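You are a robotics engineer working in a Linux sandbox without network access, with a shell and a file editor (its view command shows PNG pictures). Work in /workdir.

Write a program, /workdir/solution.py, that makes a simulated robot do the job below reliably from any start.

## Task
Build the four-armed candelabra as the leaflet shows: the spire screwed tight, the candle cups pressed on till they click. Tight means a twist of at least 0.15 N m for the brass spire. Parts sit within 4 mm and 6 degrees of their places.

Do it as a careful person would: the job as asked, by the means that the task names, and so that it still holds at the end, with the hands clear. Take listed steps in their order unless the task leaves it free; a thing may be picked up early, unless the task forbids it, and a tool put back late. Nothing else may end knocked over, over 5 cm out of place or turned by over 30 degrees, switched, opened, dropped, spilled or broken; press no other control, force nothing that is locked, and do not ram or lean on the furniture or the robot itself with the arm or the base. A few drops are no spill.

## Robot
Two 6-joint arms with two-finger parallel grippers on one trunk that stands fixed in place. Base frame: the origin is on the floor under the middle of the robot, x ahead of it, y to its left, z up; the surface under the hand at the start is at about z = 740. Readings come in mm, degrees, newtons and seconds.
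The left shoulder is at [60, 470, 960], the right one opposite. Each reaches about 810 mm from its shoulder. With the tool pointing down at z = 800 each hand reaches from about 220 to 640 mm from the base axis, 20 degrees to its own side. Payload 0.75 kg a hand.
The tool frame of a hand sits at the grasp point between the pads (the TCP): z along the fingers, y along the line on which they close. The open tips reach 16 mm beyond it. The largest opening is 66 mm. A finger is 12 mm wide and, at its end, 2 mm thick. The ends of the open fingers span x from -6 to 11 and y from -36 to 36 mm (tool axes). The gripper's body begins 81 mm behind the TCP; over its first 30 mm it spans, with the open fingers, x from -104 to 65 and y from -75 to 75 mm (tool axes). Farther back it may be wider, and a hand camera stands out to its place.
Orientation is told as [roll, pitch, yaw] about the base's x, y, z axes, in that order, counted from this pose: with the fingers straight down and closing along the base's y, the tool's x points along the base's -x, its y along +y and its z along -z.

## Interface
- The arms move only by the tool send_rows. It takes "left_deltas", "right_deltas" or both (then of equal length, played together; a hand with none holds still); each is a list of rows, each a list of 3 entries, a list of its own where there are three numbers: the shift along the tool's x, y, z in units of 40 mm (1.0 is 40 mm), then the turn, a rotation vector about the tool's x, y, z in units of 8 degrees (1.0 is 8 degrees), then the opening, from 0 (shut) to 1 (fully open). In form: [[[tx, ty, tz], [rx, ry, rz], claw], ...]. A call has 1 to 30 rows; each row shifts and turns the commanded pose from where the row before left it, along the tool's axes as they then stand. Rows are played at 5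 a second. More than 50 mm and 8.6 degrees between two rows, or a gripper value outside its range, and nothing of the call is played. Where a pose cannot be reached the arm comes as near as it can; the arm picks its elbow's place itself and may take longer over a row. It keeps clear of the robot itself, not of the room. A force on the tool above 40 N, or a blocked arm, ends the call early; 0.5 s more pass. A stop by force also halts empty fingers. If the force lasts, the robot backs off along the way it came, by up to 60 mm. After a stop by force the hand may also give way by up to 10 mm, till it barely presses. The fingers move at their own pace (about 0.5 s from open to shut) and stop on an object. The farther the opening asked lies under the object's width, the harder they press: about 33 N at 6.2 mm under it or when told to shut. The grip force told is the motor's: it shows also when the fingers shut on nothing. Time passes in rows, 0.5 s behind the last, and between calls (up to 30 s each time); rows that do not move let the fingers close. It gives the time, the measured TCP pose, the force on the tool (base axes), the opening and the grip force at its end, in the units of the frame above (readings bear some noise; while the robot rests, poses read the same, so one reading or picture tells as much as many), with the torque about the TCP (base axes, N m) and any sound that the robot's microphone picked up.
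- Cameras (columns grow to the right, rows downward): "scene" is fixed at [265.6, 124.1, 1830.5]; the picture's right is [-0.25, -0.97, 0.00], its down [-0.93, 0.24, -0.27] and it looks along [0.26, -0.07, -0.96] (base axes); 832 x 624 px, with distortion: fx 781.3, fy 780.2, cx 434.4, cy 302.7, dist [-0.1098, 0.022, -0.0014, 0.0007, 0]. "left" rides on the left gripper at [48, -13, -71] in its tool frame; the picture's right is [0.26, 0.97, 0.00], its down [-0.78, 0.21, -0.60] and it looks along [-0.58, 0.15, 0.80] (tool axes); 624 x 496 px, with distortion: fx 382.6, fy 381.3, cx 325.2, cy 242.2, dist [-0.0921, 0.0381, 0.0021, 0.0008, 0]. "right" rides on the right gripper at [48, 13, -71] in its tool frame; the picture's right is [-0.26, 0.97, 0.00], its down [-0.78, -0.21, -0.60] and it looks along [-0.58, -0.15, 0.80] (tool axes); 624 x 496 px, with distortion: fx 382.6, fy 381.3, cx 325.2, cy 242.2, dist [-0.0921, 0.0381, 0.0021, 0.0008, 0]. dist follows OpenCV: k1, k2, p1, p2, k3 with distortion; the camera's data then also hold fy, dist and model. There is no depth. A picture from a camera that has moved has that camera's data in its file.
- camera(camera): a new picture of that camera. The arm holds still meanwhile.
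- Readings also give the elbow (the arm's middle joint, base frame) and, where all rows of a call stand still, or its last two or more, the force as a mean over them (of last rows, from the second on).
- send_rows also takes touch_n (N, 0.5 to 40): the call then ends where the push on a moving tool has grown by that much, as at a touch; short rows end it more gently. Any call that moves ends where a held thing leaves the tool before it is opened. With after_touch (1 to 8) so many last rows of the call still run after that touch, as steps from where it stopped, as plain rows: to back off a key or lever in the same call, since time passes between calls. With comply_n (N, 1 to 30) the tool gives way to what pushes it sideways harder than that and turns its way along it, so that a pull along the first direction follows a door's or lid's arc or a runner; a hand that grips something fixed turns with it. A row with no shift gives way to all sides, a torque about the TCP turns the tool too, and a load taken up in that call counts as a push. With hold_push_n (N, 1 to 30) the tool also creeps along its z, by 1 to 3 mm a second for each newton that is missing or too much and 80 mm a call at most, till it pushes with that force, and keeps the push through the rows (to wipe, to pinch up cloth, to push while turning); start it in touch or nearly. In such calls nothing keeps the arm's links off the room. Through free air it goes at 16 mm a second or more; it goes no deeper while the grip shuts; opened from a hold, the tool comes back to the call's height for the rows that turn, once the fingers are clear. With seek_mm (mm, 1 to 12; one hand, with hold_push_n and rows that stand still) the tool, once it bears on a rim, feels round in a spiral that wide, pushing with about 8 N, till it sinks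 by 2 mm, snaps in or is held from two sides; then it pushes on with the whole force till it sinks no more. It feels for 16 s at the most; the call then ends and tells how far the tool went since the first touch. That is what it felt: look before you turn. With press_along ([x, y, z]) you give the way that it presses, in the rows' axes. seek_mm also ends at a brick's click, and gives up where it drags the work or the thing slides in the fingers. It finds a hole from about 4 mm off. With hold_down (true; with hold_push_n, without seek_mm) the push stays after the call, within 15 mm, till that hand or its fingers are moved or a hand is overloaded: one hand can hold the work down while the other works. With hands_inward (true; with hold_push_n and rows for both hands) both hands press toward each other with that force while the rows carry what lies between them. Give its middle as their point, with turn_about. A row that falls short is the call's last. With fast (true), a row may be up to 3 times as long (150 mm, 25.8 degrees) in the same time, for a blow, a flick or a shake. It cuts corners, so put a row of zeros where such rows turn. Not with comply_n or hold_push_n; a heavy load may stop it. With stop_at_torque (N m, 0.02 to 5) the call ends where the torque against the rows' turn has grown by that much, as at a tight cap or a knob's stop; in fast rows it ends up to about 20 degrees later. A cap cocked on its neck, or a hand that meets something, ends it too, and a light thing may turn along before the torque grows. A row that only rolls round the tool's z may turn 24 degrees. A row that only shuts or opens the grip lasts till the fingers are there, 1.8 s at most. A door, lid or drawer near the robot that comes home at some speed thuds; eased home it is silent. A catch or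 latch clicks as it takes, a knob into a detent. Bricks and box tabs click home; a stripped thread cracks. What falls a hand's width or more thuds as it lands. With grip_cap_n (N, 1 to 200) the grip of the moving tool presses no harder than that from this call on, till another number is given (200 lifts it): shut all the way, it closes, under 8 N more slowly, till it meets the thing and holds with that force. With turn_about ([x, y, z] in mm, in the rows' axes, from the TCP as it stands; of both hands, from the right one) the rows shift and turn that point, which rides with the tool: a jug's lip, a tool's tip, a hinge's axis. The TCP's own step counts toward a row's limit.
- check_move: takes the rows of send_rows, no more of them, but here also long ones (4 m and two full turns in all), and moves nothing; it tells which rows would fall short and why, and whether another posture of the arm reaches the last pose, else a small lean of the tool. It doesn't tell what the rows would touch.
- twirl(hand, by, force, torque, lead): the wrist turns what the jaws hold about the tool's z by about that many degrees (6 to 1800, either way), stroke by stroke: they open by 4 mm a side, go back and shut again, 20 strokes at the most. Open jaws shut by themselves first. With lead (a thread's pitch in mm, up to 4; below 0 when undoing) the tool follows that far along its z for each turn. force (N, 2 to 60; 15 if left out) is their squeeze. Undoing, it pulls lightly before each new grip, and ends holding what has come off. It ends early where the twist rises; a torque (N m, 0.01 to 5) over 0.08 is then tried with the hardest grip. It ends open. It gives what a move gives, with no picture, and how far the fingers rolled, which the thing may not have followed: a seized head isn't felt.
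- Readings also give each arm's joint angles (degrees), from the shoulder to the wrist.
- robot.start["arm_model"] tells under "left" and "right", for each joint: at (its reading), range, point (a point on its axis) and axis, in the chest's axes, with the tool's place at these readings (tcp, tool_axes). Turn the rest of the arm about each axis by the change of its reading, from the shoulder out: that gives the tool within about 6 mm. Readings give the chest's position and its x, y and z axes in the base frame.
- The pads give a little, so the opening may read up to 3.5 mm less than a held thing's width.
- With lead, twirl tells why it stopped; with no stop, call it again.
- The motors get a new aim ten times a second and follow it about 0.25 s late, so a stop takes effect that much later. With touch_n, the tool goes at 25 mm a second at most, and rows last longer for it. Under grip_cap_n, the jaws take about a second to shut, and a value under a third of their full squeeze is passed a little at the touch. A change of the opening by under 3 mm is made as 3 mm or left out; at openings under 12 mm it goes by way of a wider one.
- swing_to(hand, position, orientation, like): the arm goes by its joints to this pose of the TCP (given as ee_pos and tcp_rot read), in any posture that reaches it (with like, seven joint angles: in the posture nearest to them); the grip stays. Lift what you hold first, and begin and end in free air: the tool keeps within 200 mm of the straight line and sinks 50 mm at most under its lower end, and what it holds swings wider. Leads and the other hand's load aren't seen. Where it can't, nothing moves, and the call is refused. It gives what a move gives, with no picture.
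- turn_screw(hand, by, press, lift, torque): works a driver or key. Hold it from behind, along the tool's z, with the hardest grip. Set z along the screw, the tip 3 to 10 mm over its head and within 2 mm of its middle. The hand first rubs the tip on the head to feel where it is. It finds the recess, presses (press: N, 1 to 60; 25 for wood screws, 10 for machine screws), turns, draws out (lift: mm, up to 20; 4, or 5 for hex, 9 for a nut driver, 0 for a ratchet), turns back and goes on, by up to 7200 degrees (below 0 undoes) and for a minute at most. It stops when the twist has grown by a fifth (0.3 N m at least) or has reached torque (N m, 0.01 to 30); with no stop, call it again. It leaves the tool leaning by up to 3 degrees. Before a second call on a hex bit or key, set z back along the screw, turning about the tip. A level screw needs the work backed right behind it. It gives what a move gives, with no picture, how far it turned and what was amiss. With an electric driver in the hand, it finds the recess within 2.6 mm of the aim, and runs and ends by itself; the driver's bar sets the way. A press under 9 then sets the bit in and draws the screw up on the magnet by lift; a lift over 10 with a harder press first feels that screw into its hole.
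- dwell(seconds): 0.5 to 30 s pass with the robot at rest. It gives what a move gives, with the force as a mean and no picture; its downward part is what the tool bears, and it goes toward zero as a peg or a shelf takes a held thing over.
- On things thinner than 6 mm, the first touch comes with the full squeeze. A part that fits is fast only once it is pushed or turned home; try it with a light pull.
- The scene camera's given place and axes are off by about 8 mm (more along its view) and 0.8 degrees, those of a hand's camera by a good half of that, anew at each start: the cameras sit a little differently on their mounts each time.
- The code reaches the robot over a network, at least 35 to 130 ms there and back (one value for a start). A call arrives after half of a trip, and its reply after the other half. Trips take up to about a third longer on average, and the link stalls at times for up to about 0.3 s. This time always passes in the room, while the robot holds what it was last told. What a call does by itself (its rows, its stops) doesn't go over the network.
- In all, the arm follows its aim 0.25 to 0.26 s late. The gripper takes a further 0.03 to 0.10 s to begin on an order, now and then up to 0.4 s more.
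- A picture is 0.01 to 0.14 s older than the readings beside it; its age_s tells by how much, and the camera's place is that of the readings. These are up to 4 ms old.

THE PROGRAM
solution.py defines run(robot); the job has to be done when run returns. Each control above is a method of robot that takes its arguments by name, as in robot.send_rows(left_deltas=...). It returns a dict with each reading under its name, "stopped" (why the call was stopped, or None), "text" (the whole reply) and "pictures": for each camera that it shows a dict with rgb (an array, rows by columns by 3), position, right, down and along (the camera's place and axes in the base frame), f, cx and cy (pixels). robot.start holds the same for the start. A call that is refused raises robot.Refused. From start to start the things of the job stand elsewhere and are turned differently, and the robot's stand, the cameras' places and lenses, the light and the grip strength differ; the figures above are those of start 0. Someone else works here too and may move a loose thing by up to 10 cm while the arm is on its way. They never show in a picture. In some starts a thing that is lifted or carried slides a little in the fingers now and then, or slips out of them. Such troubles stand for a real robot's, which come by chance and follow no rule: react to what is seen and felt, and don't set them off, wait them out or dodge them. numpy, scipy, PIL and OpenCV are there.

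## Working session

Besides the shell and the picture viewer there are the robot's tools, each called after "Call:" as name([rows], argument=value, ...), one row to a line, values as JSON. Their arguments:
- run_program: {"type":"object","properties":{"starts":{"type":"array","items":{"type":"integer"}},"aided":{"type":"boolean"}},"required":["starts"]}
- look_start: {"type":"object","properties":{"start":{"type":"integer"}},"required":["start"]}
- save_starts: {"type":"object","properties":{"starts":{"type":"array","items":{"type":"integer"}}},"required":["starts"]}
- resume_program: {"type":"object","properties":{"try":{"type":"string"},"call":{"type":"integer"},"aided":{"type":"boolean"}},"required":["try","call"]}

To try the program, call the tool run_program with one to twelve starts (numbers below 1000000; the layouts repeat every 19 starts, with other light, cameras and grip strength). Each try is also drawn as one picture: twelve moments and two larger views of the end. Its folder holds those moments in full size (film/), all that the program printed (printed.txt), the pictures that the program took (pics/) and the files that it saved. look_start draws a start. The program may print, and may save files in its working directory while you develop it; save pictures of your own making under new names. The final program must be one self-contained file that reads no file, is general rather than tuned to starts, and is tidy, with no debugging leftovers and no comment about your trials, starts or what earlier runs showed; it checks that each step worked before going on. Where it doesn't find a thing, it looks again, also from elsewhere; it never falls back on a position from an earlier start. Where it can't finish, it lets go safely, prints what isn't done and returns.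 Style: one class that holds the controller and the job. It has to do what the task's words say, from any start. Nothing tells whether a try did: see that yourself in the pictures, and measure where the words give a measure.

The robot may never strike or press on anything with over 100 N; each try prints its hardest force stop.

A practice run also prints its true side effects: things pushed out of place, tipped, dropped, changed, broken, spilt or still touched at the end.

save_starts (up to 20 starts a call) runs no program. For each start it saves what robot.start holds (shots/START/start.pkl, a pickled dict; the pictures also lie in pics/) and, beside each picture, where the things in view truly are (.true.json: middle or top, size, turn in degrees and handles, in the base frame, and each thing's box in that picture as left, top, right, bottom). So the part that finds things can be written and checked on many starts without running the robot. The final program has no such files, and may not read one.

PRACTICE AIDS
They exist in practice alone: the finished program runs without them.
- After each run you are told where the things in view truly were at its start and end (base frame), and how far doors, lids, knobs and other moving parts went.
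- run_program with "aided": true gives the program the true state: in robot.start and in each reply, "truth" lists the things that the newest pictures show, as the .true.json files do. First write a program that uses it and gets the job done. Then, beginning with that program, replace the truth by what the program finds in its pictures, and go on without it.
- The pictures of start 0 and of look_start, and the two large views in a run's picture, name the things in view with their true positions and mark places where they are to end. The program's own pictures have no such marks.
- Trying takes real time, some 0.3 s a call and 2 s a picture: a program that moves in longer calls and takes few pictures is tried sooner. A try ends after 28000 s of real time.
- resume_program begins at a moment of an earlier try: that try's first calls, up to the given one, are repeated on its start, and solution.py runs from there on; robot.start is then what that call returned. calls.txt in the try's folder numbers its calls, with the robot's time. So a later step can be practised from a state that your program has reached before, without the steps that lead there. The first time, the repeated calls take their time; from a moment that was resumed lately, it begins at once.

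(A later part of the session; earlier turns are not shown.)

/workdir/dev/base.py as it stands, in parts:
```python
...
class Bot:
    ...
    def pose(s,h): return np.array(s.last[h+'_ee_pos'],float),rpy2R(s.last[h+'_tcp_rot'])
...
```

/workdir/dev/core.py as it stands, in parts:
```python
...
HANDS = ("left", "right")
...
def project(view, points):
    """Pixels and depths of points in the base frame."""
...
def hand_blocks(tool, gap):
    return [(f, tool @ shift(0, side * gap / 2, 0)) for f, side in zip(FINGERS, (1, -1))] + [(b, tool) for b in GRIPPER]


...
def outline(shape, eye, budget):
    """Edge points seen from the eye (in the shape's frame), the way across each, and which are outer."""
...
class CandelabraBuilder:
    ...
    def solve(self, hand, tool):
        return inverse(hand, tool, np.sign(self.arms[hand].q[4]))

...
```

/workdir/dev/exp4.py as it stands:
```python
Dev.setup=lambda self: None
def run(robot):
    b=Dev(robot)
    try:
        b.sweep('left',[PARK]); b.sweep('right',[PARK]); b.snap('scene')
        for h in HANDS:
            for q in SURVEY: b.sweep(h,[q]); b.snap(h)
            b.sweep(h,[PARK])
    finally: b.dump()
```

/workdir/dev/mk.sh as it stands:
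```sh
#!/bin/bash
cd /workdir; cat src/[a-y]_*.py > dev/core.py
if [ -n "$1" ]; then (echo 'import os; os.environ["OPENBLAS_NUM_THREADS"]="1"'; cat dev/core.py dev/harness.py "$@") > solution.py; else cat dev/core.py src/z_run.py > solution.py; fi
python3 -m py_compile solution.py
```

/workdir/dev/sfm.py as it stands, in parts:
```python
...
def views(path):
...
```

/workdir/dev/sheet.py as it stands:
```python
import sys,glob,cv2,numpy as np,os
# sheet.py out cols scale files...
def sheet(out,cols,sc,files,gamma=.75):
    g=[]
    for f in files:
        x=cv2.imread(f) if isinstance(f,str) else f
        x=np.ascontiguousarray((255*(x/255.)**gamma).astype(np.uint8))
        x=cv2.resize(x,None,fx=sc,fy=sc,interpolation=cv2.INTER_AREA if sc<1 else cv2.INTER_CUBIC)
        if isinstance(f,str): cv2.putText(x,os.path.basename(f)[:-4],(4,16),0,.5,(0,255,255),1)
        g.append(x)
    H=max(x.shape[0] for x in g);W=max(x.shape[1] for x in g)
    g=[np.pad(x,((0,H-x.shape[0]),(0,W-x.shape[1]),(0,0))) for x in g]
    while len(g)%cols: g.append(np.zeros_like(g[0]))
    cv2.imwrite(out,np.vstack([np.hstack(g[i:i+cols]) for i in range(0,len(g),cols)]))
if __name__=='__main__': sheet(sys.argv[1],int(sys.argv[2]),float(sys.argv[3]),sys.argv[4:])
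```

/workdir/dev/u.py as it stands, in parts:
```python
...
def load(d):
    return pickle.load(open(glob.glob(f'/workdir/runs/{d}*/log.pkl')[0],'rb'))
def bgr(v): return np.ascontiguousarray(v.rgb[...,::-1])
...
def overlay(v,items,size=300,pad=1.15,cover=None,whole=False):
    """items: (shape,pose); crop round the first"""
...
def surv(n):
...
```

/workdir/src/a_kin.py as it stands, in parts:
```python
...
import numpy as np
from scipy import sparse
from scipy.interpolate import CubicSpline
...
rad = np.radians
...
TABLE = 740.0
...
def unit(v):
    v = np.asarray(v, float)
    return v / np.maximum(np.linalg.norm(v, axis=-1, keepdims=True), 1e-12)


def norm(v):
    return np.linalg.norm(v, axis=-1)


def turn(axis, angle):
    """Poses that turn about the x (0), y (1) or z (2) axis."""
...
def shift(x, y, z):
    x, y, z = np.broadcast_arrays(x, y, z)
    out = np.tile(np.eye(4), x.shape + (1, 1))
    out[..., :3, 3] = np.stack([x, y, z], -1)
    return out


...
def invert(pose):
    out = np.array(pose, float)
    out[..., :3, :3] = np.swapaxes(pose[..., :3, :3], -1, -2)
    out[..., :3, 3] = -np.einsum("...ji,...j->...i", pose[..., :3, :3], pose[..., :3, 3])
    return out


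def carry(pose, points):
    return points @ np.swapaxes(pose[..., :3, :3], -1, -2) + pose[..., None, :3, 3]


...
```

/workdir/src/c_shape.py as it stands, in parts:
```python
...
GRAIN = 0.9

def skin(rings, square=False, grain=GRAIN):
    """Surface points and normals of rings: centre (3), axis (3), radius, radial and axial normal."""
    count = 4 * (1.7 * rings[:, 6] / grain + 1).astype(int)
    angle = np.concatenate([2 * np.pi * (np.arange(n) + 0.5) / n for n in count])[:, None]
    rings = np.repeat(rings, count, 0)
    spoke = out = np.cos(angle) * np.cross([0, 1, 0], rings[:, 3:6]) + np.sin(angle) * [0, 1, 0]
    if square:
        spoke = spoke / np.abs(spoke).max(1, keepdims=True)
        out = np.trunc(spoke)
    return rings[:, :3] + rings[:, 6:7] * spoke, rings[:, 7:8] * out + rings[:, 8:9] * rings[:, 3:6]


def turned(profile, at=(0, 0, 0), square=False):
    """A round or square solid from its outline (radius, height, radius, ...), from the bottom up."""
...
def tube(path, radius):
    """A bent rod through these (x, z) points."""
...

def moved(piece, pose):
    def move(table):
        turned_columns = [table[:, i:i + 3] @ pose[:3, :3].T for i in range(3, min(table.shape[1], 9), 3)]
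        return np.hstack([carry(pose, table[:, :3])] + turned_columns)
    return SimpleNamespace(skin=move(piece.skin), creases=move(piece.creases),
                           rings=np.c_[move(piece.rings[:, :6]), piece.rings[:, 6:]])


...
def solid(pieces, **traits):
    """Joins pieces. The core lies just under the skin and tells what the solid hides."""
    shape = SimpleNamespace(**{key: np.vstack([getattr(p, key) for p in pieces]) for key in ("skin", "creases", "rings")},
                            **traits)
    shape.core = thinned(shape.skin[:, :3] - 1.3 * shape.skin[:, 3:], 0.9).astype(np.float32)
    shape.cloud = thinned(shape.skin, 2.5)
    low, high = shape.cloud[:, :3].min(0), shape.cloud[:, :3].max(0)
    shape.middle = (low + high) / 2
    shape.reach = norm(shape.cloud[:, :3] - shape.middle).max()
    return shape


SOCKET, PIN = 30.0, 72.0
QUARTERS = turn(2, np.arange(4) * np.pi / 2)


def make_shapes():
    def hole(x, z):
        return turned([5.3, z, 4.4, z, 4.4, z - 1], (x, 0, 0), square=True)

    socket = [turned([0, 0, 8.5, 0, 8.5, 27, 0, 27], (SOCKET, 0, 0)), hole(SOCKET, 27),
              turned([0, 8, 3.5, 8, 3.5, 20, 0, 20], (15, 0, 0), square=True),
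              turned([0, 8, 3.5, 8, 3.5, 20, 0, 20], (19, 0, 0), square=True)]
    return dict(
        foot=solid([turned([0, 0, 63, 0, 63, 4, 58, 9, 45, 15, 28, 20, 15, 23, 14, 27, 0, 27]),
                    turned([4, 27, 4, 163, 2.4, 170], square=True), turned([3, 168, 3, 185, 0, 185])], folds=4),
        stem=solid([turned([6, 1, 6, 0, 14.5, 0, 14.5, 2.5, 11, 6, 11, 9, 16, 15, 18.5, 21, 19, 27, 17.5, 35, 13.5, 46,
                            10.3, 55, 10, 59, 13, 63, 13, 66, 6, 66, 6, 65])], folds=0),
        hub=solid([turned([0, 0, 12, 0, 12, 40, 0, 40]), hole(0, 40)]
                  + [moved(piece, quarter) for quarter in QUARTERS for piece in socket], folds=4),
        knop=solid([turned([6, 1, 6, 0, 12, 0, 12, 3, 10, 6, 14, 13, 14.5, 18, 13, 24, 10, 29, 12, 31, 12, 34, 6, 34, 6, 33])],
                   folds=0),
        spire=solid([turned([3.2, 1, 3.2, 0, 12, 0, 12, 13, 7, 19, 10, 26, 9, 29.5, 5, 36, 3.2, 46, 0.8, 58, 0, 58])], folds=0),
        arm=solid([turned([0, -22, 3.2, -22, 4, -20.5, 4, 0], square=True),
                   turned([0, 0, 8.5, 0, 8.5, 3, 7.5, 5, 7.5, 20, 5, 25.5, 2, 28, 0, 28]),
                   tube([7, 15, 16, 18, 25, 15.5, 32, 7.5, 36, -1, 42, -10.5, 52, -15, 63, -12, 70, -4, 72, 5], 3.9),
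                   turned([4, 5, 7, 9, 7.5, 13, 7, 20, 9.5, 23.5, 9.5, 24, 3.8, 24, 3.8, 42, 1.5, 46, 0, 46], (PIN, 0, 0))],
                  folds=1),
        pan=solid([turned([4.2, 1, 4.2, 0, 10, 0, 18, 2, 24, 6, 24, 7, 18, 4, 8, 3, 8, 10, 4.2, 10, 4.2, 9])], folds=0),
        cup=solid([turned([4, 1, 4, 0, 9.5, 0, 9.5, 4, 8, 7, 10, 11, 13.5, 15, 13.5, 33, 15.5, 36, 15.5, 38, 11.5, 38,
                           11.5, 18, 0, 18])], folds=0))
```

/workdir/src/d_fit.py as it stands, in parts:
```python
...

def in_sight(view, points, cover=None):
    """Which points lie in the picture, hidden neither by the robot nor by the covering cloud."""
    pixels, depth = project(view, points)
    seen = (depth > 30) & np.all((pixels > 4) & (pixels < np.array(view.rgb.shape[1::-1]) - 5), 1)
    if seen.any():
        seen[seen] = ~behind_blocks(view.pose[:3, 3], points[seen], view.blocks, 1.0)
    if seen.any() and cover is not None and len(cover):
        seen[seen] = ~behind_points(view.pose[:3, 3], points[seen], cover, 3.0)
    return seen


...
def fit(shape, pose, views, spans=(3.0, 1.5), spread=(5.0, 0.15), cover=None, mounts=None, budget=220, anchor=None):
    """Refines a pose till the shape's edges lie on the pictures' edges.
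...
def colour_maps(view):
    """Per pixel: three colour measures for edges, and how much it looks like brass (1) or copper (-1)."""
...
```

View /workdir/view/a.png

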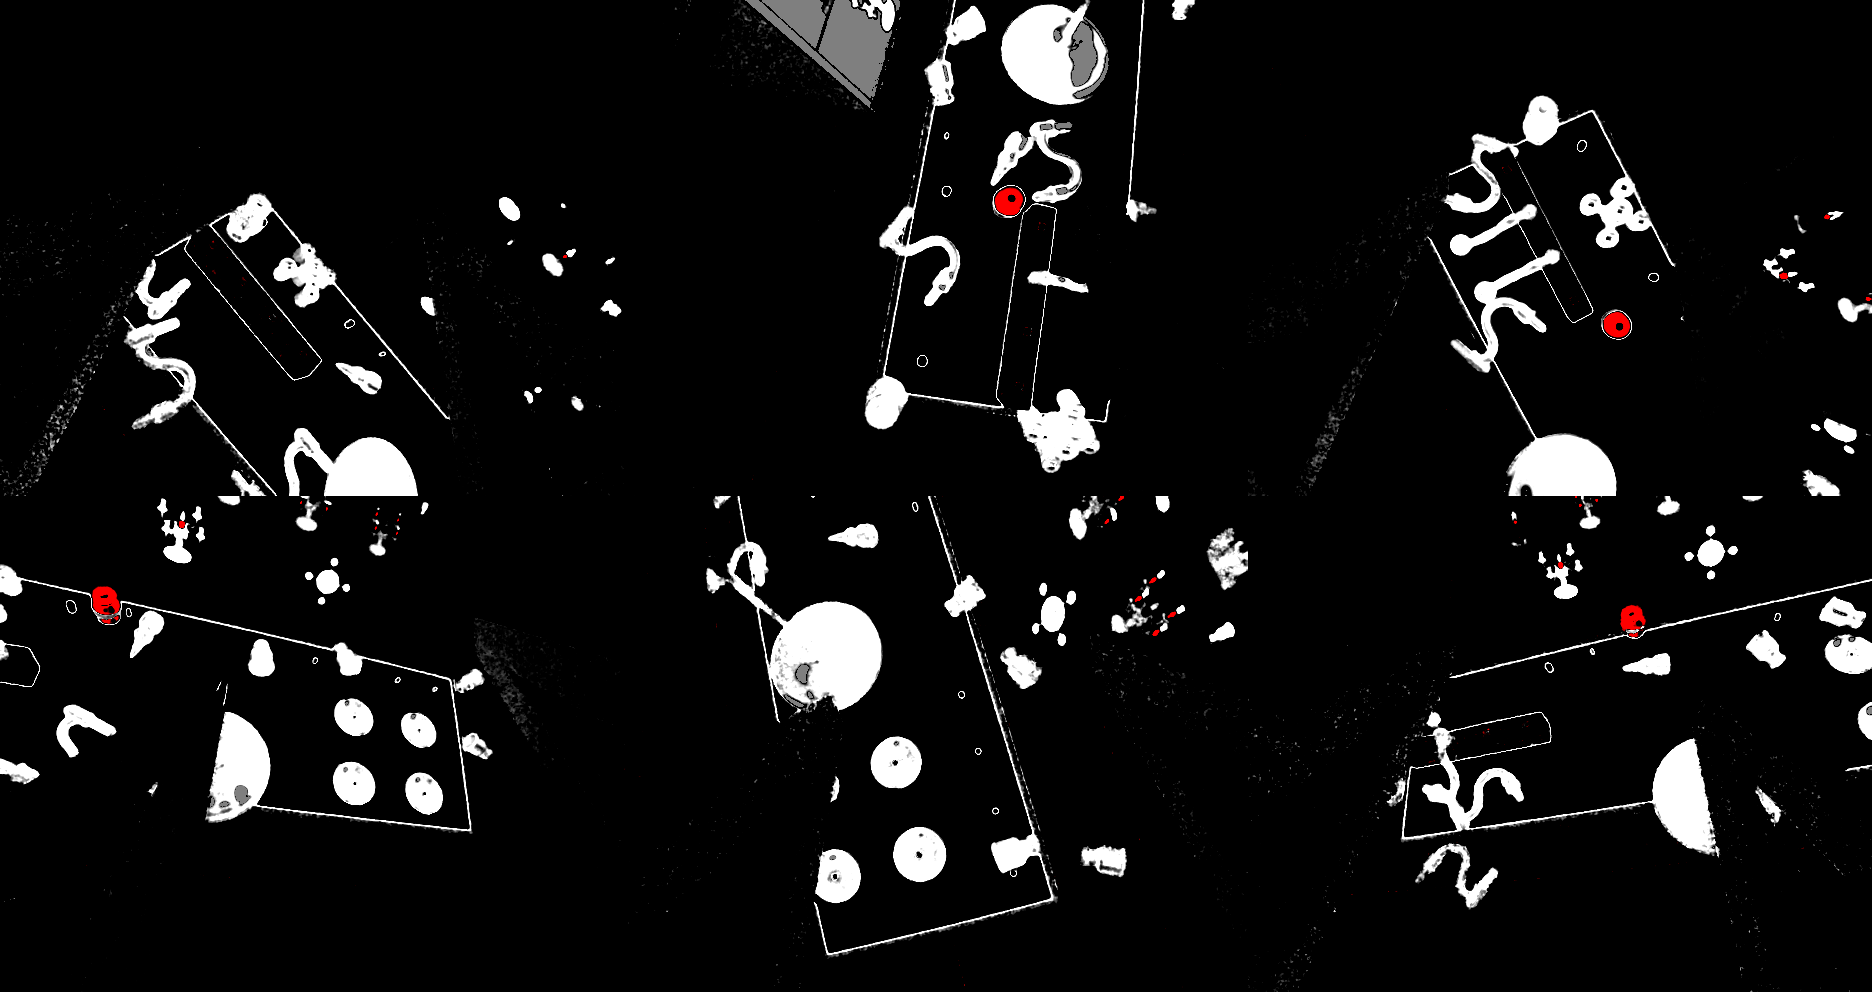

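```bash
cd /workdir; python3 - <<'E'
s=open('src/c_shape.py').read()
s=s.replace('''def moved(piece''','''def bar(low, high, grain=GRAIN):
    """A box between two corners."""
    points = lattice(*[np.linspace(a, b, int((b - a) / grain) + 2) for a, b in zip(low, high)])
    out = (points == high).astype(float) - (points == low)
    faces = np.abs(out).sum(1)
    edges = out[faces == 2]
    first = edges * (np.abs(edges).cumsum(1) == 1)
    return SimpleNamespace(skin=np.c_[points, unit(out)][faces > 0], rings=np.zeros((0, 9)),
                           creases=np.c_[points[faces == 2], first, edges - first])


def moved(piece''')
s=s.replace('''def skin(rings''','''def lattice(*axes):
    return np.stack(np.meshgrid(*axes, indexing="ij"), -1).reshape(-1, len(axes))


def skin(rings''')
s=s[:s.index('SOCKET, PIN')]
open('src/c_shape.py','w').write(s)
open('src/c_sparts.py','w').write('''SOCKET, PIN = 30.0, 72.0
QUARTERS = turn(2, np.arange(4) * np.pi / 2)
TRAY_HALF, FELT, RIM = np.array([120.0, 360.0]), 12.0, 16.0
RACK = (-26, 150, FELT), (2, 350, 42)
PEGS = [(85, -140 - 60 * i, 3, 12) for i in range(4)] + [(95, 90, 3, 12), (90, 150, 4, 12), (75, 235, 4, 14), (80, 320, 4, 14)] \\
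    + [(x, y, 6, 15) for x in (-80, 5) for y in (-190, -280)]


def make_tray():
    (x, y), pegs = TRAY_HALF, [turned([r, 0, r, h, 0, h], (x, y, FELT)) for x, y, r, h in PEGS]
    rims = [bar((x - 5, -y, 0), (x, y, RIM), 2), bar((-x, y - 5, 0), (x, y, RIM), 2)]
    return solid(rims + [moved(rim, QUARTERS[2]) for rim in rims] + pegs + [bar(*RACK, 2)])


def make_shapes():
    def hole(x, z):
        return turned([5.3, z, 3.7, z, 3.7, z - 1], (x, 0, 0), square=True)

    socket = [turned([0, 0, 8.5, 0, 8.5, 27, 0, 27], (SOCKET, 0, 0)), hole(SOCKET, 27), bar((11, -3, 4), (22, 3, 22))]
    return dict(
        foot=solid([turned([0, 0, 63, 0, 63, 4, 58, 9, 45, 15, 28, 20, 15, 23, 14, 29, 0, 29]),
                    turned([3.2, 29, 3.2, 163, 2.4, 170], square=True), turned([2.7, 168, 2.7, 185, 0, 185])], folds=4),
        stem=solid([turned([5, 1, 5, 0, 14.5, 0, 14.5, 2.5, 11, 6, 11, 9, 16, 15, 18.5, 21, 19, 27, 17.5, 35, 13.5, 46,
                            10.3, 55, 10, 59, 13, 63, 13, 66, 5, 66, 5, 65])], folds=0),
        hub=solid([turned([0, 0, 12, 0, 12, 40, 0, 40]), hole(0, 40)]
                  + [moved(piece, quarter) for quarter in QUARTERS for piece in socket], folds=4),
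        knop=solid([turned([5, 1, 5, 0, 12, 0, 12, 3, 10, 6, 14, 13, 14.5, 18, 13, 24, 10, 29, 12, 31, 12, 34, 5, 34, 5, 33])],
                   folds=0),
        spire=solid([turned([3.2, 1, 3.2, 0, 12, 0, 12, 13, 7, 19, 10, 26, 9, 29.5, 5, 36, 3.2, 46, 0.8, 58, 0, 58])], folds=0),
        arm=solid([turned([0, -22, 2.8, -22, 3.5, -20.5, 3.5, 0], square=True),
                   turned([0, 0, 8.5, 0, 8.5, 3, 7.5, 5, 7.5, 20, 5, 25.5, 2, 28, 0, 28]),
                   tube([7, 15, 16, 18, 25, 15.5, 32, 7.5, 36, -1, 42, -10.5, 52, -15, 63, -12, 70, -4, 72, 5], 3.9),
                   turned([4, 5, 7, 9, 7.5, 13, 7, 20, 9.5, 23.5, 9.5, 24, 3.8, 24, 3.8, 42, 1.5, 46, 0, 46], (PIN, 0, 0))],
                  folds=1),
        pan=solid([turned([4.2, 1, 4.2, 0, 10, 0, 18, 3, 24, 8, 24, 9, 18, 5, 8, 3, 8, 10, 4.2, 10, 4.2, 9])], folds=0),
        cup=solid([turned([4, 1, 4, 0, 9.5, 0, 9.5, 4, 8, 7, 10, 11, 13.5, 15, 13.5, 33, 15.5, 36, 15.5, 38, 11.5, 38,
                           11.5, 18, 0, 18])], folds=0))
''')
open('src/e_find.py','w').write('''

# ---------------------------------------------------------------- finding things

CELL = 2.0
TABLE_LOW, TABLE_HIGH = np.array([216.0, -560.0, 738.0]), np.array([800.0, 560.0, 842.0])


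def read_map(view, image, points):
    pixels = np.clip(np.rint(project(view, points)[0]).astype(int), 0, np.array(image.shape[::-1]) - 1)
    return image[pixels[:, 1], pixels[:, 0]]


def find_tray(views):
    """The tray's pose, from its green felt and then from its edges."""
    xs, ys = np.arange(250, 800, 4.0), np.arange(-600, 600, 4.0)
    points, green = lattice(xs, ys, [TABLE + FELT]), 0
    for view in views:
        green = green + in_sight(view, points) * (read_map(view, colour_maps(view)[..., 2], points) < -0.5)
    patches, _ = ndimage.label(np.reshape(green > 1, (len(xs), len(ys))))
    felt = points[patches.ravel() == np.bincount(patches[patches > 0], minlength=2)[1:].argmax() + 1]
    centre, _, angle = cv2.minAreaRect(felt[:, :2].astype(np.float32))
    guess = shift(*centre, TABLE) @ turn(2, rad((angle + 45) % 90 - 45))
    return fit(make_tray(), guess, views, (10, 6, 3, 2), (10.0, 0.01), budget=400)


def find_leaflet(marks):
    """The pose of the leaning leaflet's lower edge, from the marks on its print."""
    marks = marks[(marks[:, 2] > 785) & (marks[:, 2] < 1020) & (np.abs(marks[:, 0] - 290 - 0.57 * marks[:, 2]) < 70)]
    terms, weight = np.c_[np.ones(len(marks)), marks[:, 1]], np.ones(len(marks))
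    ahead = marks[:, 0] - 0.57 * (marks[:, 2] - TABLE)
    for _ in range(20):
        line = np.linalg.lstsq(terms * weight[:, None], ahead * weight, rcond=None)[0]
        weight = 1 / np.hypot(1, (terms @ line - ahead) / 2)
    middle = np.mean(np.percentile(marks[weight > 0.5, 1], [0.5, 99.5]))
    return shift(line[0] + line[1] * middle, middle, TABLE) @ turn(2, -np.arctan(line[1]))


def metal_volume(views, low, high):
    """For each cell, the share of the views that see metal there; copper counts below zero."""
    counts = np.ceil((high - low) / (4 * CELL)).astype(int)
    blocks = lattice(*map(np.arange, counts)) * 4
    centres = low + (blocks + 1.5) * CELL
    seen = np.array([in_sight(v, centres, margin=3.0) for v in views])
    metal = [cv2.morphologyEx(colour_maps(v)[..., 3], cv2.MORPH_CLOSE, np.ones((1, 1))) for v in views]
    votes = sum(s * read_map(v, cv2.dilate(np.abs(m), np.ones((13, 13))), centres) for v, m, s in zip(views, metal, seen))
    likely = (votes > 0.6 * seen.sum(0)) & (seen.sum(0) >= 2)
    cells = (blocks[likely, None] + lattice(*[np.arange(4)] * 3)).reshape(-1, 3)
    seen, share = np.repeat(seen[:, likely], 64, 1), np.zeros((2, len(cells)))
    for view, image, mine in zip(views, metal, seen):
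        found = read_map(view, image, low + cells[mine] * CELL)
        share[:, mine] += [np.abs(found), found]
    volume = np.zeros(counts * 4, np.float32)
    volume[tuple(cells.T)] = (share[0] / seen.sum(0)) ** 3 * np.where(share[1] < -0.2 * share[0], -1, 1)
    return volume


def spread_out(points, count):
    """So many of the points, each as far as can be from those before it."""
    chosen, distance = [], norm(points - points.mean(0))
    for _ in range(count):
        chosen.append(points[distance.argmax()])
        distance = np.minimum(distance, norm(points - chosen[-1])) if len(chosen) > 1 else norm(points - chosen[0])
    return np.array(chosen)


def orientations(folds, step, most_tilt):
    """Turns, about a step apart, that look different on a shape with so many folds (0: round)."""
    tilts = np.arange(0, most_tilt + 1e-6, step)
    ways = np.array([(t, a) for t in tilts for a in np.arange(0, 2 * np.pi - step / 2, step / max(np.sin(t), 1e-3))])
    spins = turn(2, np.arange(0, 2 * np.pi / folds - 1e-6, step) if folds else [0.0])
    return ((turn(2, ways[:, 1]) @ turn(1, ways[:, 0]))[:, None] @ spins).reshape(-1, 4, 4)


def propose(kind, volume, low, count):
    """Distinct poses at which the shape fills the volume best and has free space around it."""
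    shape, (anchor, most_tilt) = SHAPES[kind], SEARCH[kind]
    cloud = shape.cloud[shape.cloud[:, 2] < 28] if kind == "foot" else shape.cloud
    outside = cloud[:, :3] + 4.5 * cloud[:, 3:]
    outside = outside[(cKDTree(shape.cloud[:, :3]).query(outside)[0] > 4) & (np.sum((outside - anchor) * cloud[:, 3:], 1) > -30)]
    probes = np.vstack([spread_out(cloud[:, :3] - 2.8 * cloud[:, 3:], 48), spread_out(outside, 64)]) - anchor
    turns = orientations(shape.folds, rad(7 if kind == "foot" else 15), rad(most_tilt))
    border = int(norm(probes).max() / CELL) + 2
    field = np.pad((np.clip(volume, 0, 1) * 50).astype(np.uint8), border)
    offsets = (np.rint(carry(turns, probes) / CELL).astype(np.int32) @ field.strides).T.astype(np.int32)
    cells = 2 * np.argwhere(ndimage.uniform_filter(volume, 3)[::2, ::2, ::2] > 0.45)
    seeds, field = ((cells + border) @ field.strides).astype(np.int32), field.ravel()
    if not len(seeds):
        return []
    first = sum(field[seeds[:, None] + offsets[k]] for k in range(5))
    tally = np.cumsum(np.bincount(first.ravel(), minlength=256)[::-1])[::-1]
    seed, way = np.nonzero(first >= max(60, np.argmax(tally < 400000) - 1))
    score = np.zeros(len(seed), np.float32)
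    for k, offset in enumerate(offsets):
        score += field[seeds[seed] + offset[way]] * np.float32(1 / 2400 if k < 48 else -1 / 3200)
    order, poses, marks = np.argsort(-score)[:6000], [], spread_out(cloud[:, :3], 4)
    found = shift(*(low + cells[seed[order]] * CELL).T) @ turns[way[order]] @ shift(*-np.array(anchor))
    places = carry(found, marks * [1, 1, 1] if shape.folds == 1 else marks * [0, 0, 1])
    free = score[order] > 0.1
    while free.any() and len(poses) < count:
        best = free.argmax()
        poses.append(found[best])
        free &= norm(places - places[best]).max(1) > (16 if shape.folds == 1 else 8)
    return poses


def filled(shape, pose, views, cover, paint):
    """The share of the shape's visible picture that has its colour."""
    points, found = carry(pose, shape.inner), [np.zeros(1)]
    for view in views:
        found.append(read_map(view, colour_maps(view)[..., 3], points[in_sight(view, points, cover)]))
    return np.mean(np.clip(paint * np.concatenate(found), 0, 1))


def best_views(views, shape, pose, count):
    """The views that show most of the shape, and largest."""
    points = carry(pose, shape.inner)
    worth = np.array([in_sight(v, points).mean() ** 2 * v.lens[0, 0] / norm(v.pose[:3, 3] - points[0]) for v in views])
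    return [views[i] for i in np.argsort(-worth)[:count] if worth[i] > 0.1]


SHAPES = make_shapes()
# For each kind: a point deep inside it, and the largest tilt at which it is looked for.
SEARCH = dict(foot=((0, 0, 12), 21), knop=((0, 0, 17), 180), hub=((0, 0, 25), 180), stem=((0, 0, 26), 180), pan=((0, 0, 5), 180),
              cup=((0, 0, 22), 180), spire=((0, 0, 9), 180), arm=((0, 0, 12), 180))
''')
s=open('src/c_shape.py').read()
s=s.replace("    low, high = shape.cloud","    shape.inner = (shape.cloud[:, :3] - 2 * shape.cloud[:, 3:])[::len(shape.cloud) // 120 + 1]\n    low, high = shape.cloud")
open('src/c_shape.py','w').write(s)
s=open('src/d_fit.py').read()
s=s.replace("def in_sight(view, points, cover=None):","def in_sight(view, points, cover=None, margin=1.0):").replace("view.blocks, 1.0)","view.blocks, margin)")
open('src/d_fit.py','w').write(s)
E
sed -i 's/^from scipy import sparse/from scipy import ndimage, sparse/' src/a_kin.py; dev/mk.sh dev/exp4.py; cat > dev/t1.py <<'E'
from u import *
tr=make_tray()
for n in range(19,29):
    L,b=surv(n); V=L['views']; t=time.time(); r=find_tray(V); lf=find_leaflet(L['marks'])
    pan=np.mean([t['centre'] for t in L['truth'] if 'pan' in t['name']],0)
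    print(n,round(time.time()-t,1),r.pose[:3,3],np.degrees(Rotation.from_matrix(r.pose[:3,:3]).as_rotvec())*10,round(r.support,2),carry(invert(r.pose),pan[None]),lf[:3,3],round(lf[1,0]*57.3,1))
    if n==21: sheet('view/a.png',2,1,[overlay(V[k],[(tr,r.pose)],3000,whole=1.5) for k in (4,7,2,17)],gamma=1)
E
python3 dev/t1.py
```

```text
19 1.2 [527.3   7.8 741.5] [-0.3 16.1 11.6] 0.19 [[ -38.2 -232.1   22.4]] [728.3 -12.8 740. ] 0.1
20 1.2 [531.5   6.2 740. ] [ -1.8   8.  -13.3] 0.2 [[ -38.7 -231.2   23.7]] [ 680.5 -102.7  740. ] 1.0
21 1.2 [526.   -0.2 739. ] [ 8.1 16.5 11.5] 0.18 [[ -34.  -237.3   28.5]] [ 697.9 -135.3  740. ] -0.9
22 1.2 [524.5 -17.5 740.5] [ 6.1 12.1 14.8] 0.19 [[ -37.3 -232.9   26.3]] [688.9  -3.4 740. ] 1.5
23 1.1 [527.7  -5.8 735. ] [ 4.5 13.9 -5.9] 0.19 [[ -32.5 -233.3   31.1]] [717.1  51.5 740. ] 4.7
24 1.2 [538.2 -13.5 741.2] [-1.5  0.6 -8.9] 0.14 [[ -41.2 -226.2   23.1]] [714. -32. 740.] -2.0
25 1.2 [531.6  -4.3 738.2] [ 0.9 13.6 -3.2] 0.18 [[ -37.4 -234.8   26.2]] [716.2 -22.  740. ] 2.0
26 1.2 [529.1 -53.  740.9] [-1.7 12.5 -0.5] 0.18 [[ -35.9 -236.1   22.6]] [725.1 -69.3 740. ] -3.1
27 1.2 [523.9  -3.7 738.9] [ 5.4 13.7  0.1] 0.19 [[ -33.6 -232.6   27.6]] [702.6  -2.  740. ] -8.8
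28 1.2 [522.5  -5.7 739. ] [-0.6  6.5 -2.3] 0.17 [[ -28.4 -233.5   25.5]] [711.3 -53.5 740. ] -2.9
```

View /workdir/view/a.png

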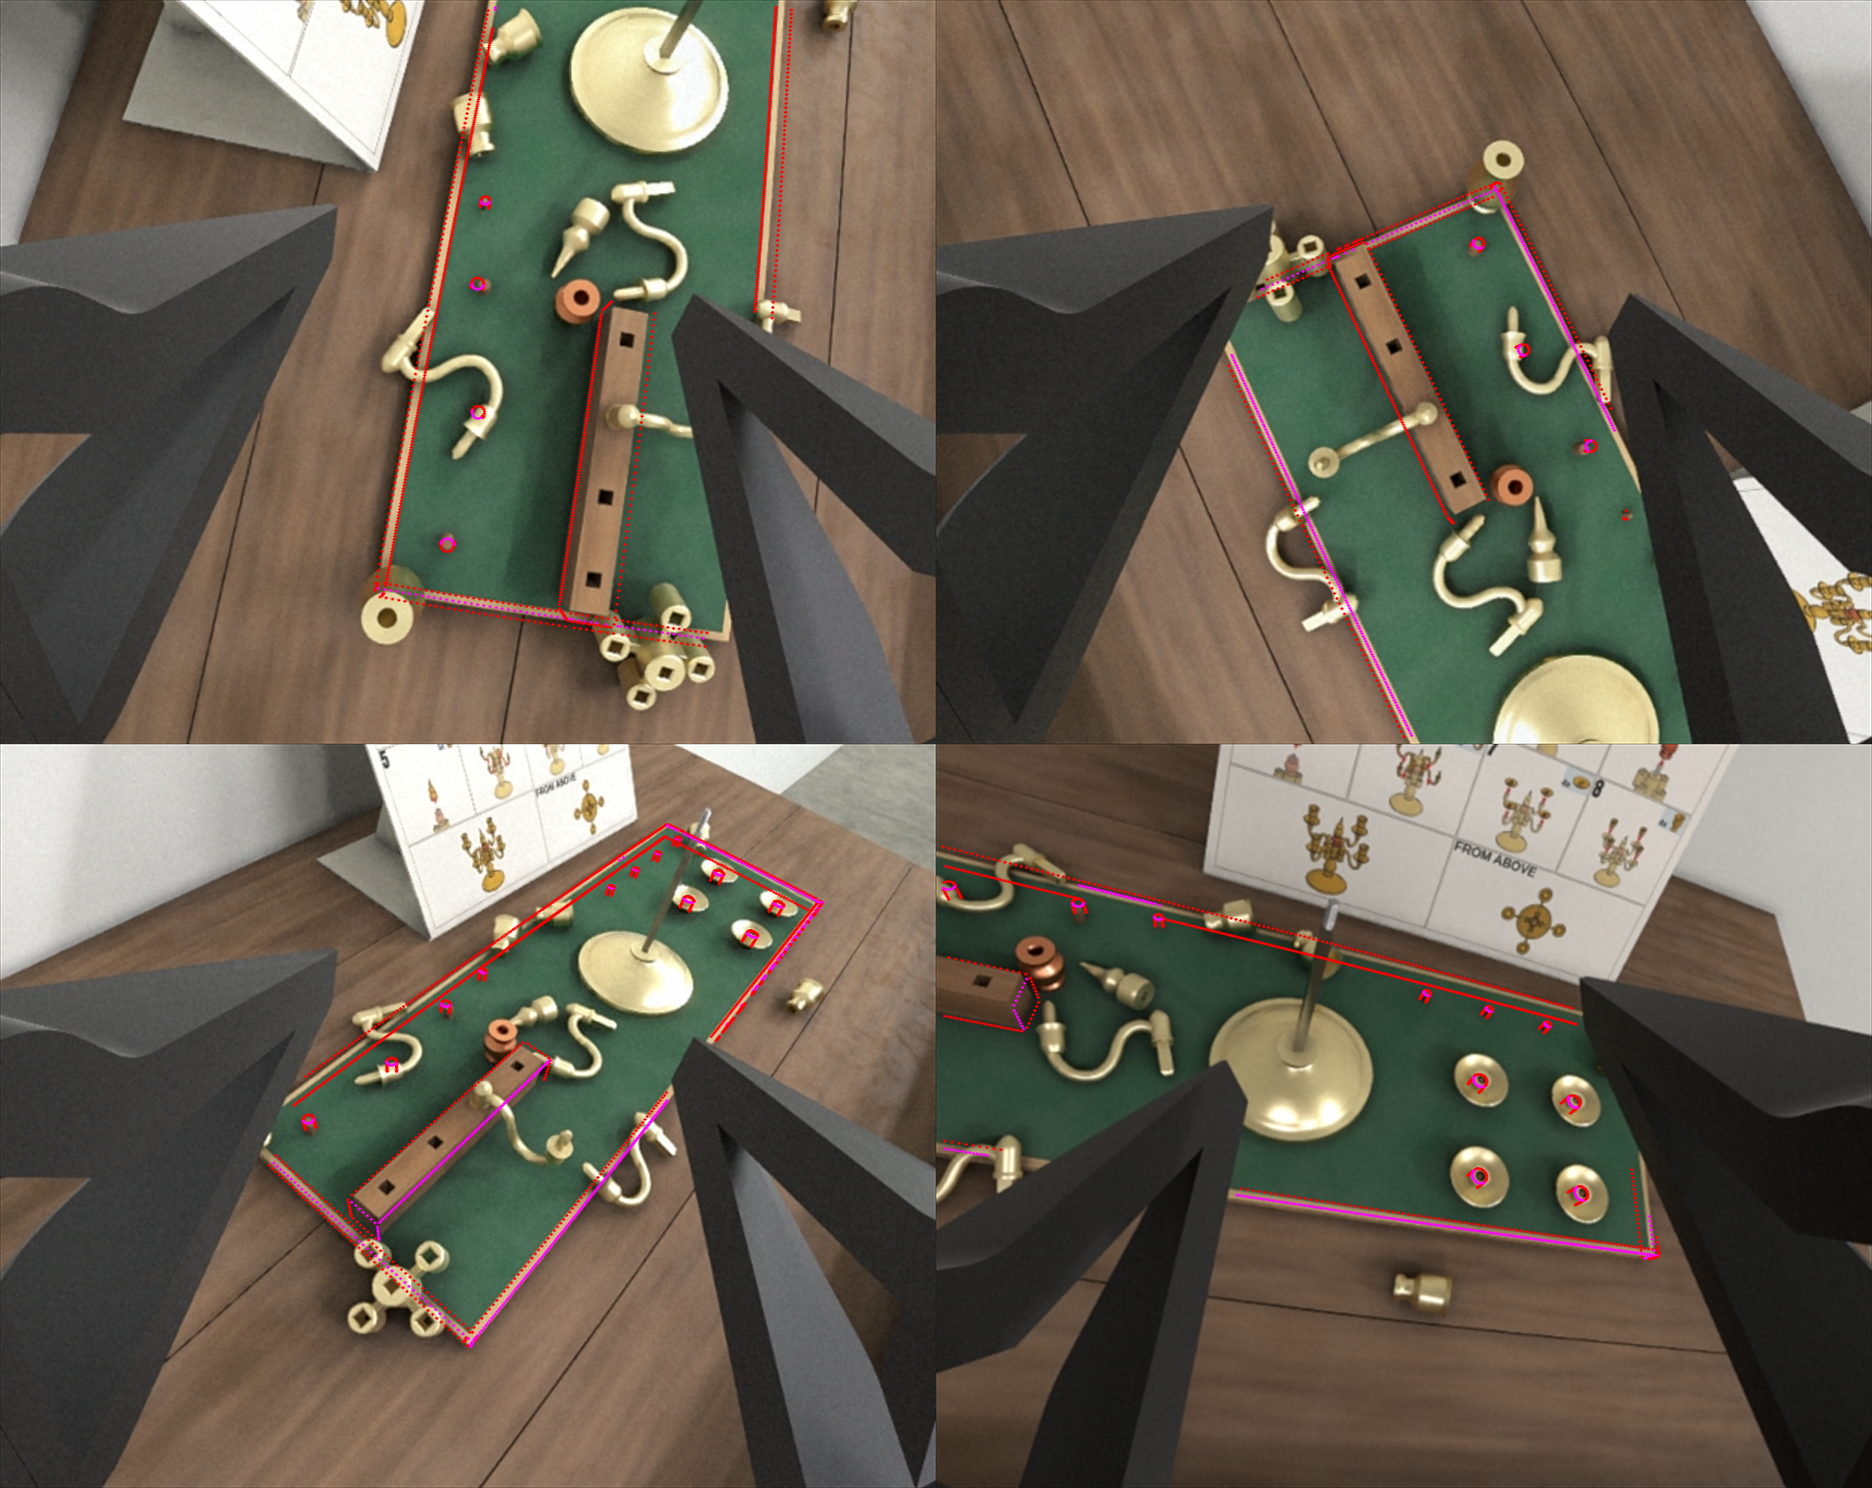

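```bash
cd /workdir; cat > dev/shapefit.py <<'E'
from u import *
import core
def tune(build,p,inst,spans=(3,2,1.5,1.2),sd=1.5,spread=(5.,.15),budget=400,free=None,verbose=True):
    """inst: list of [views,pose,(cover)]"""
    p=np.array(p,float); p0=p.copy(); free=np.arange(len(p)) if free is None else np.array(free); n=len(free)
    for span in spans:
        sh=build(p); pert=[build(p+.2*np.eye(len(p))[i]) for i in free]
        H=np.eye(n)/sd**2; g=(p0-p)[free]/sd**2; sup=[]
        for it in inst:
            cover=it[2] if len(it)>2 else None; sp=it[3] if len(it)>3 else spread
            r=fit(sh,it[1],it[0],(span,span),sp,cover=cover,budget=budget); it[1]=r.pose; sup.append(r.support); J=[]
            if not r.edges: continue
            for e in r.edges:
                inv=invert(r.pose); P=carry(inv,e.points); A=e.across@inv[:3,:3].T; eye=carry(inv,e.view.pose[None,:3,3])[0]
                old=core.behind_points; core.behind_points=lambda eye,pts,c,cell: np.zeros(len(pts),bool)
                def off(s):
                    Q,B,_=outline(s,eye,10**7); i=cKDTree(np.c_[Q,B]).query(np.c_[P,A])[1]; return np.sum((Q[i]-P)*A,1)
                o=off(sh); cols=[np.clip((off(s)-o)/.2,-1.5,1.5) for s in pert]; core.behind_points=old
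                J.append(np.c_[np.array(cols).T,A,np.cross(P-sh.middle,A)])
            J=np.vstack(J); px=np.concatenate([e.pixel for e in r.edges]); w=r.chance/(8*np.hypot(.6*px,.2)**2)
            w=w*(1+(r.miss/np.hypot(.6*px,.2))**2/2)**2/(1+(r.miss/np.hypot(.6*px,span*.3))**2/2)**2
            h=J.T@(J*w[:,None]); b=J.T@(w*r.miss); K=np.linalg.inv(h[n:,n:]+np.diag(1/np.repeat(sp,6//len(sp))**2))
            H+=h[:n,:n]-h[:n,n:]@K@h[n:,:n]; g+=b[:n]-h[:n,n:]@K@b[n:]
        p[free]+=1.3*np.linalg.solve(H,g)
        if verbose: print(span,round(np.mean(sup),3),np.round(p,1).tolist(),flush=True)
    print('sd',np.sqrt(np.diag(np.linalg.inv(H))).round(2).tolist())
    return p
E
cat > dev/t2.py <<'E'
from shapefit import *
def build(p):
    x,y,w,R,x0,x1,y0,y1,top,F=p
    rims=[bar((x-w,-y,F),(x,y,R),2),bar((-x,y-w,F),(x,y,R),2)]
    base=bar((-x,-y,0),(x,y,F),4); base.creases=base.creases[base.creases[:,2]<1]
    return solid(rims+[moved(r,QUARTERS[2]) for r in rims]+[bar((x0,y0,F),(x1,y1,top),2)])
inst=[]
for n in (19,21,23,26):
    L,b=surv(n); V=L['views']; r=find_tray(V); T=shift(*r.pose[:2,3],740)@turn(2,np.arctan2(r.pose[1,0],r.pose[0,0])); inst.append([V[1::2],T,None,(5,5,5,.003,.003,.02)])
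p=tune(build,[120,360,5,14.5,-23,1,151,349,40,12],inst,(4,3,2,2,1.5),free=range(9))
for it in inst: print(it[1][:3,3],np.degrees(Rotation.from_matrix(it[1][:3,:3]).as_rotvec())*10)
L,b=surv(21); V=L['views']; sheet('view/a.png',2,1,[overlay(V[k],[(build(p),inst[1][1])],3000,whole=1.5) for k in (4,2)],gamma=1)
E
time python3 dev/t2.py
```

```text
4 0.205 [120.1, 360.4, 6.4, 13.0, -22.9, 1.7, 151.8, 349.6, 38.4, 12.0]
3 0.344 [120.3, 360.4, 7.0, 12.2, -22.8, 1.9, 151.8, 349.3, 38.1, 12.0]
2 0.39 [120.4, 360.4, 7.2, 11.6, -22.8, 1.5, 151.9, 348.9, 39.0, 12.0]
2 0.385 [120.4, 360.3, 7.2, 11.6, -22.6, 1.9, 152.2, 348.9, 39.2, 12.0]
1.5 0.385 [120.4, 360.3, 7.2, 11.6, -22.7, 2.0, 152.4, 348.8, 39.7, 12.0]
sd [0.09, 0.12, 0.11, 0.24, 0.27, 0.34, 0.6, 0.85, 0.78]
[528.1   7.1 741.9] [ 1.  -2.8 11.8]
[526.2  -0.8 736.3] [ 2.1  2.9 11.9]
[528.2  -5.7 735.1] [-1.5  3.1 -5.5]
[529.9 -52.2 736.6] [-0.3  2.1 -0. ]
real	0m10.052s
user	0m9.790s
sys	0m0.255s
```

View /workdir/view/a.png

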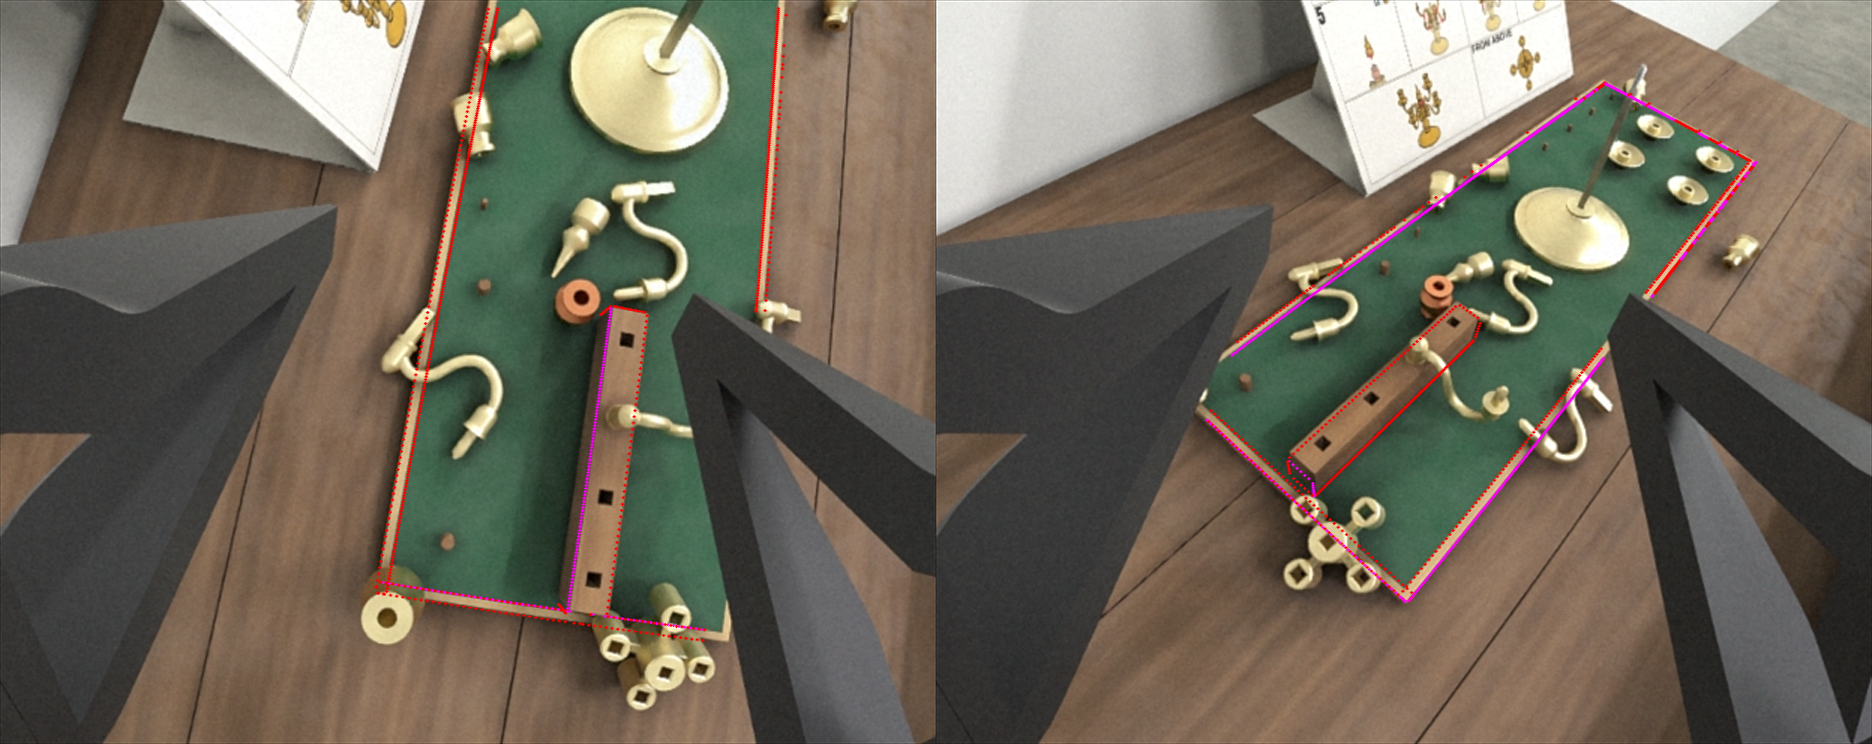

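```bash
cd /workdir; cat > dev/t3.py <<'E'
from u import *
ims=[]
for n in (19,21,23,26):
    L,b=surv(n); V=L['views']
    for h in HANDS:
        vs=[v for v in V if v.camera==h]; v=vs[0]
        im=np.mean([bgr(x).astype(float) for x in vs],0); im=np.ascontiguousarray((255*(im/255)**.6).astype(np.uint8))
        for f,T in hand_blocks(v.tools[h],v.gaps[h])[:2]:
            for p in project(v,carry(T,f.corners[:4]))[0]: cv2.circle(im,(int(p[0]*16),int(p[1]*16)),20,(0,0,255),-1,cv2.LINE_AA,4)
        ims.append(im[110:290,160:500]); e=L['arms'][h].errors; print(n,h,np.degrees(e[:8]),e[8:11],np.degrees(e[11:])*10)
sheet('view/a.png',4,1.4,ims,gamma=1)
for s in range(0,19,3):
    st=pickle.load(open(f'shots/{s}/start.pkl','rb')); print(st['chest position'],st['arm_model']['left'].keys() if s==0 else '',[j['point'] for j in st['arm_model']['left']['joints']][:2] if 'joints' in st['arm_model']['left'] else '')
E
python3 dev/t3.py
```

```text
19 left [-0.6 -0.2 -0.5  2.6 -0.2 -1.  -0.   0. ] [ 6.   2.1 -6.6] [ 3.7 -3.1  0.2]
19 right [-0.7 -0.8  0.6  1.  -0.2 -0.1 -0.   0. ] [-3.3  3.  -0.8] [ 3.5 -3.  -0.3]
21 left [-0.6  0.2  0.   0.8  1.7 -1.4  0.   0. ] [ 1.  -4.6 -6.3] [1.2 4.  0.8]
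21 right [ 0.7  0.3  0.2 -1.2  0.2 -0.4 -0.   0. ] [ 4.4  6.  -4.7] [ 5.6  3.9 -0.4]
23 left [ 2.3  0.3  0.2 -5.7 -1.1 -1.5  0.   0. ] [-6.5 -1.9  6.9] [-4.9 -0.4  0.8]
23 right [-1.3  0.1  0.4  2.6  1.1 -0.5 -0.1 -0. ] [ 1.1  2.2 -2.1] [ 2.  -0.8 -0.3]
26 left [ 0.8  0.4 -0.1 -2.6  0.3  0.1  0.1 -0. ] [-0.6  2.7  2.6] [ 1.8  1.1 -0.2]
26 right [-0.4  0.3 -0.1  1.3  0.   0.2 -0.   0. ] [-4.4 -2.2  6.2] [ 0.9 -1.3  0.1]
[-0.1, 0.1, 959.9] dict_keys(['at', 'range', 'point', 'axis', 'slides', 'tcp', 'tool_axes']) 
[0.0, -0.1, 960.0]  
[0.0, 0.1, 959.9]  
[-0.0, 0.0, 959.8]  
[0.0, -0.1, 959.9]  
[-0.1, 0.1, 959.9]  
[0.1, -0.0, 960.0]  
```

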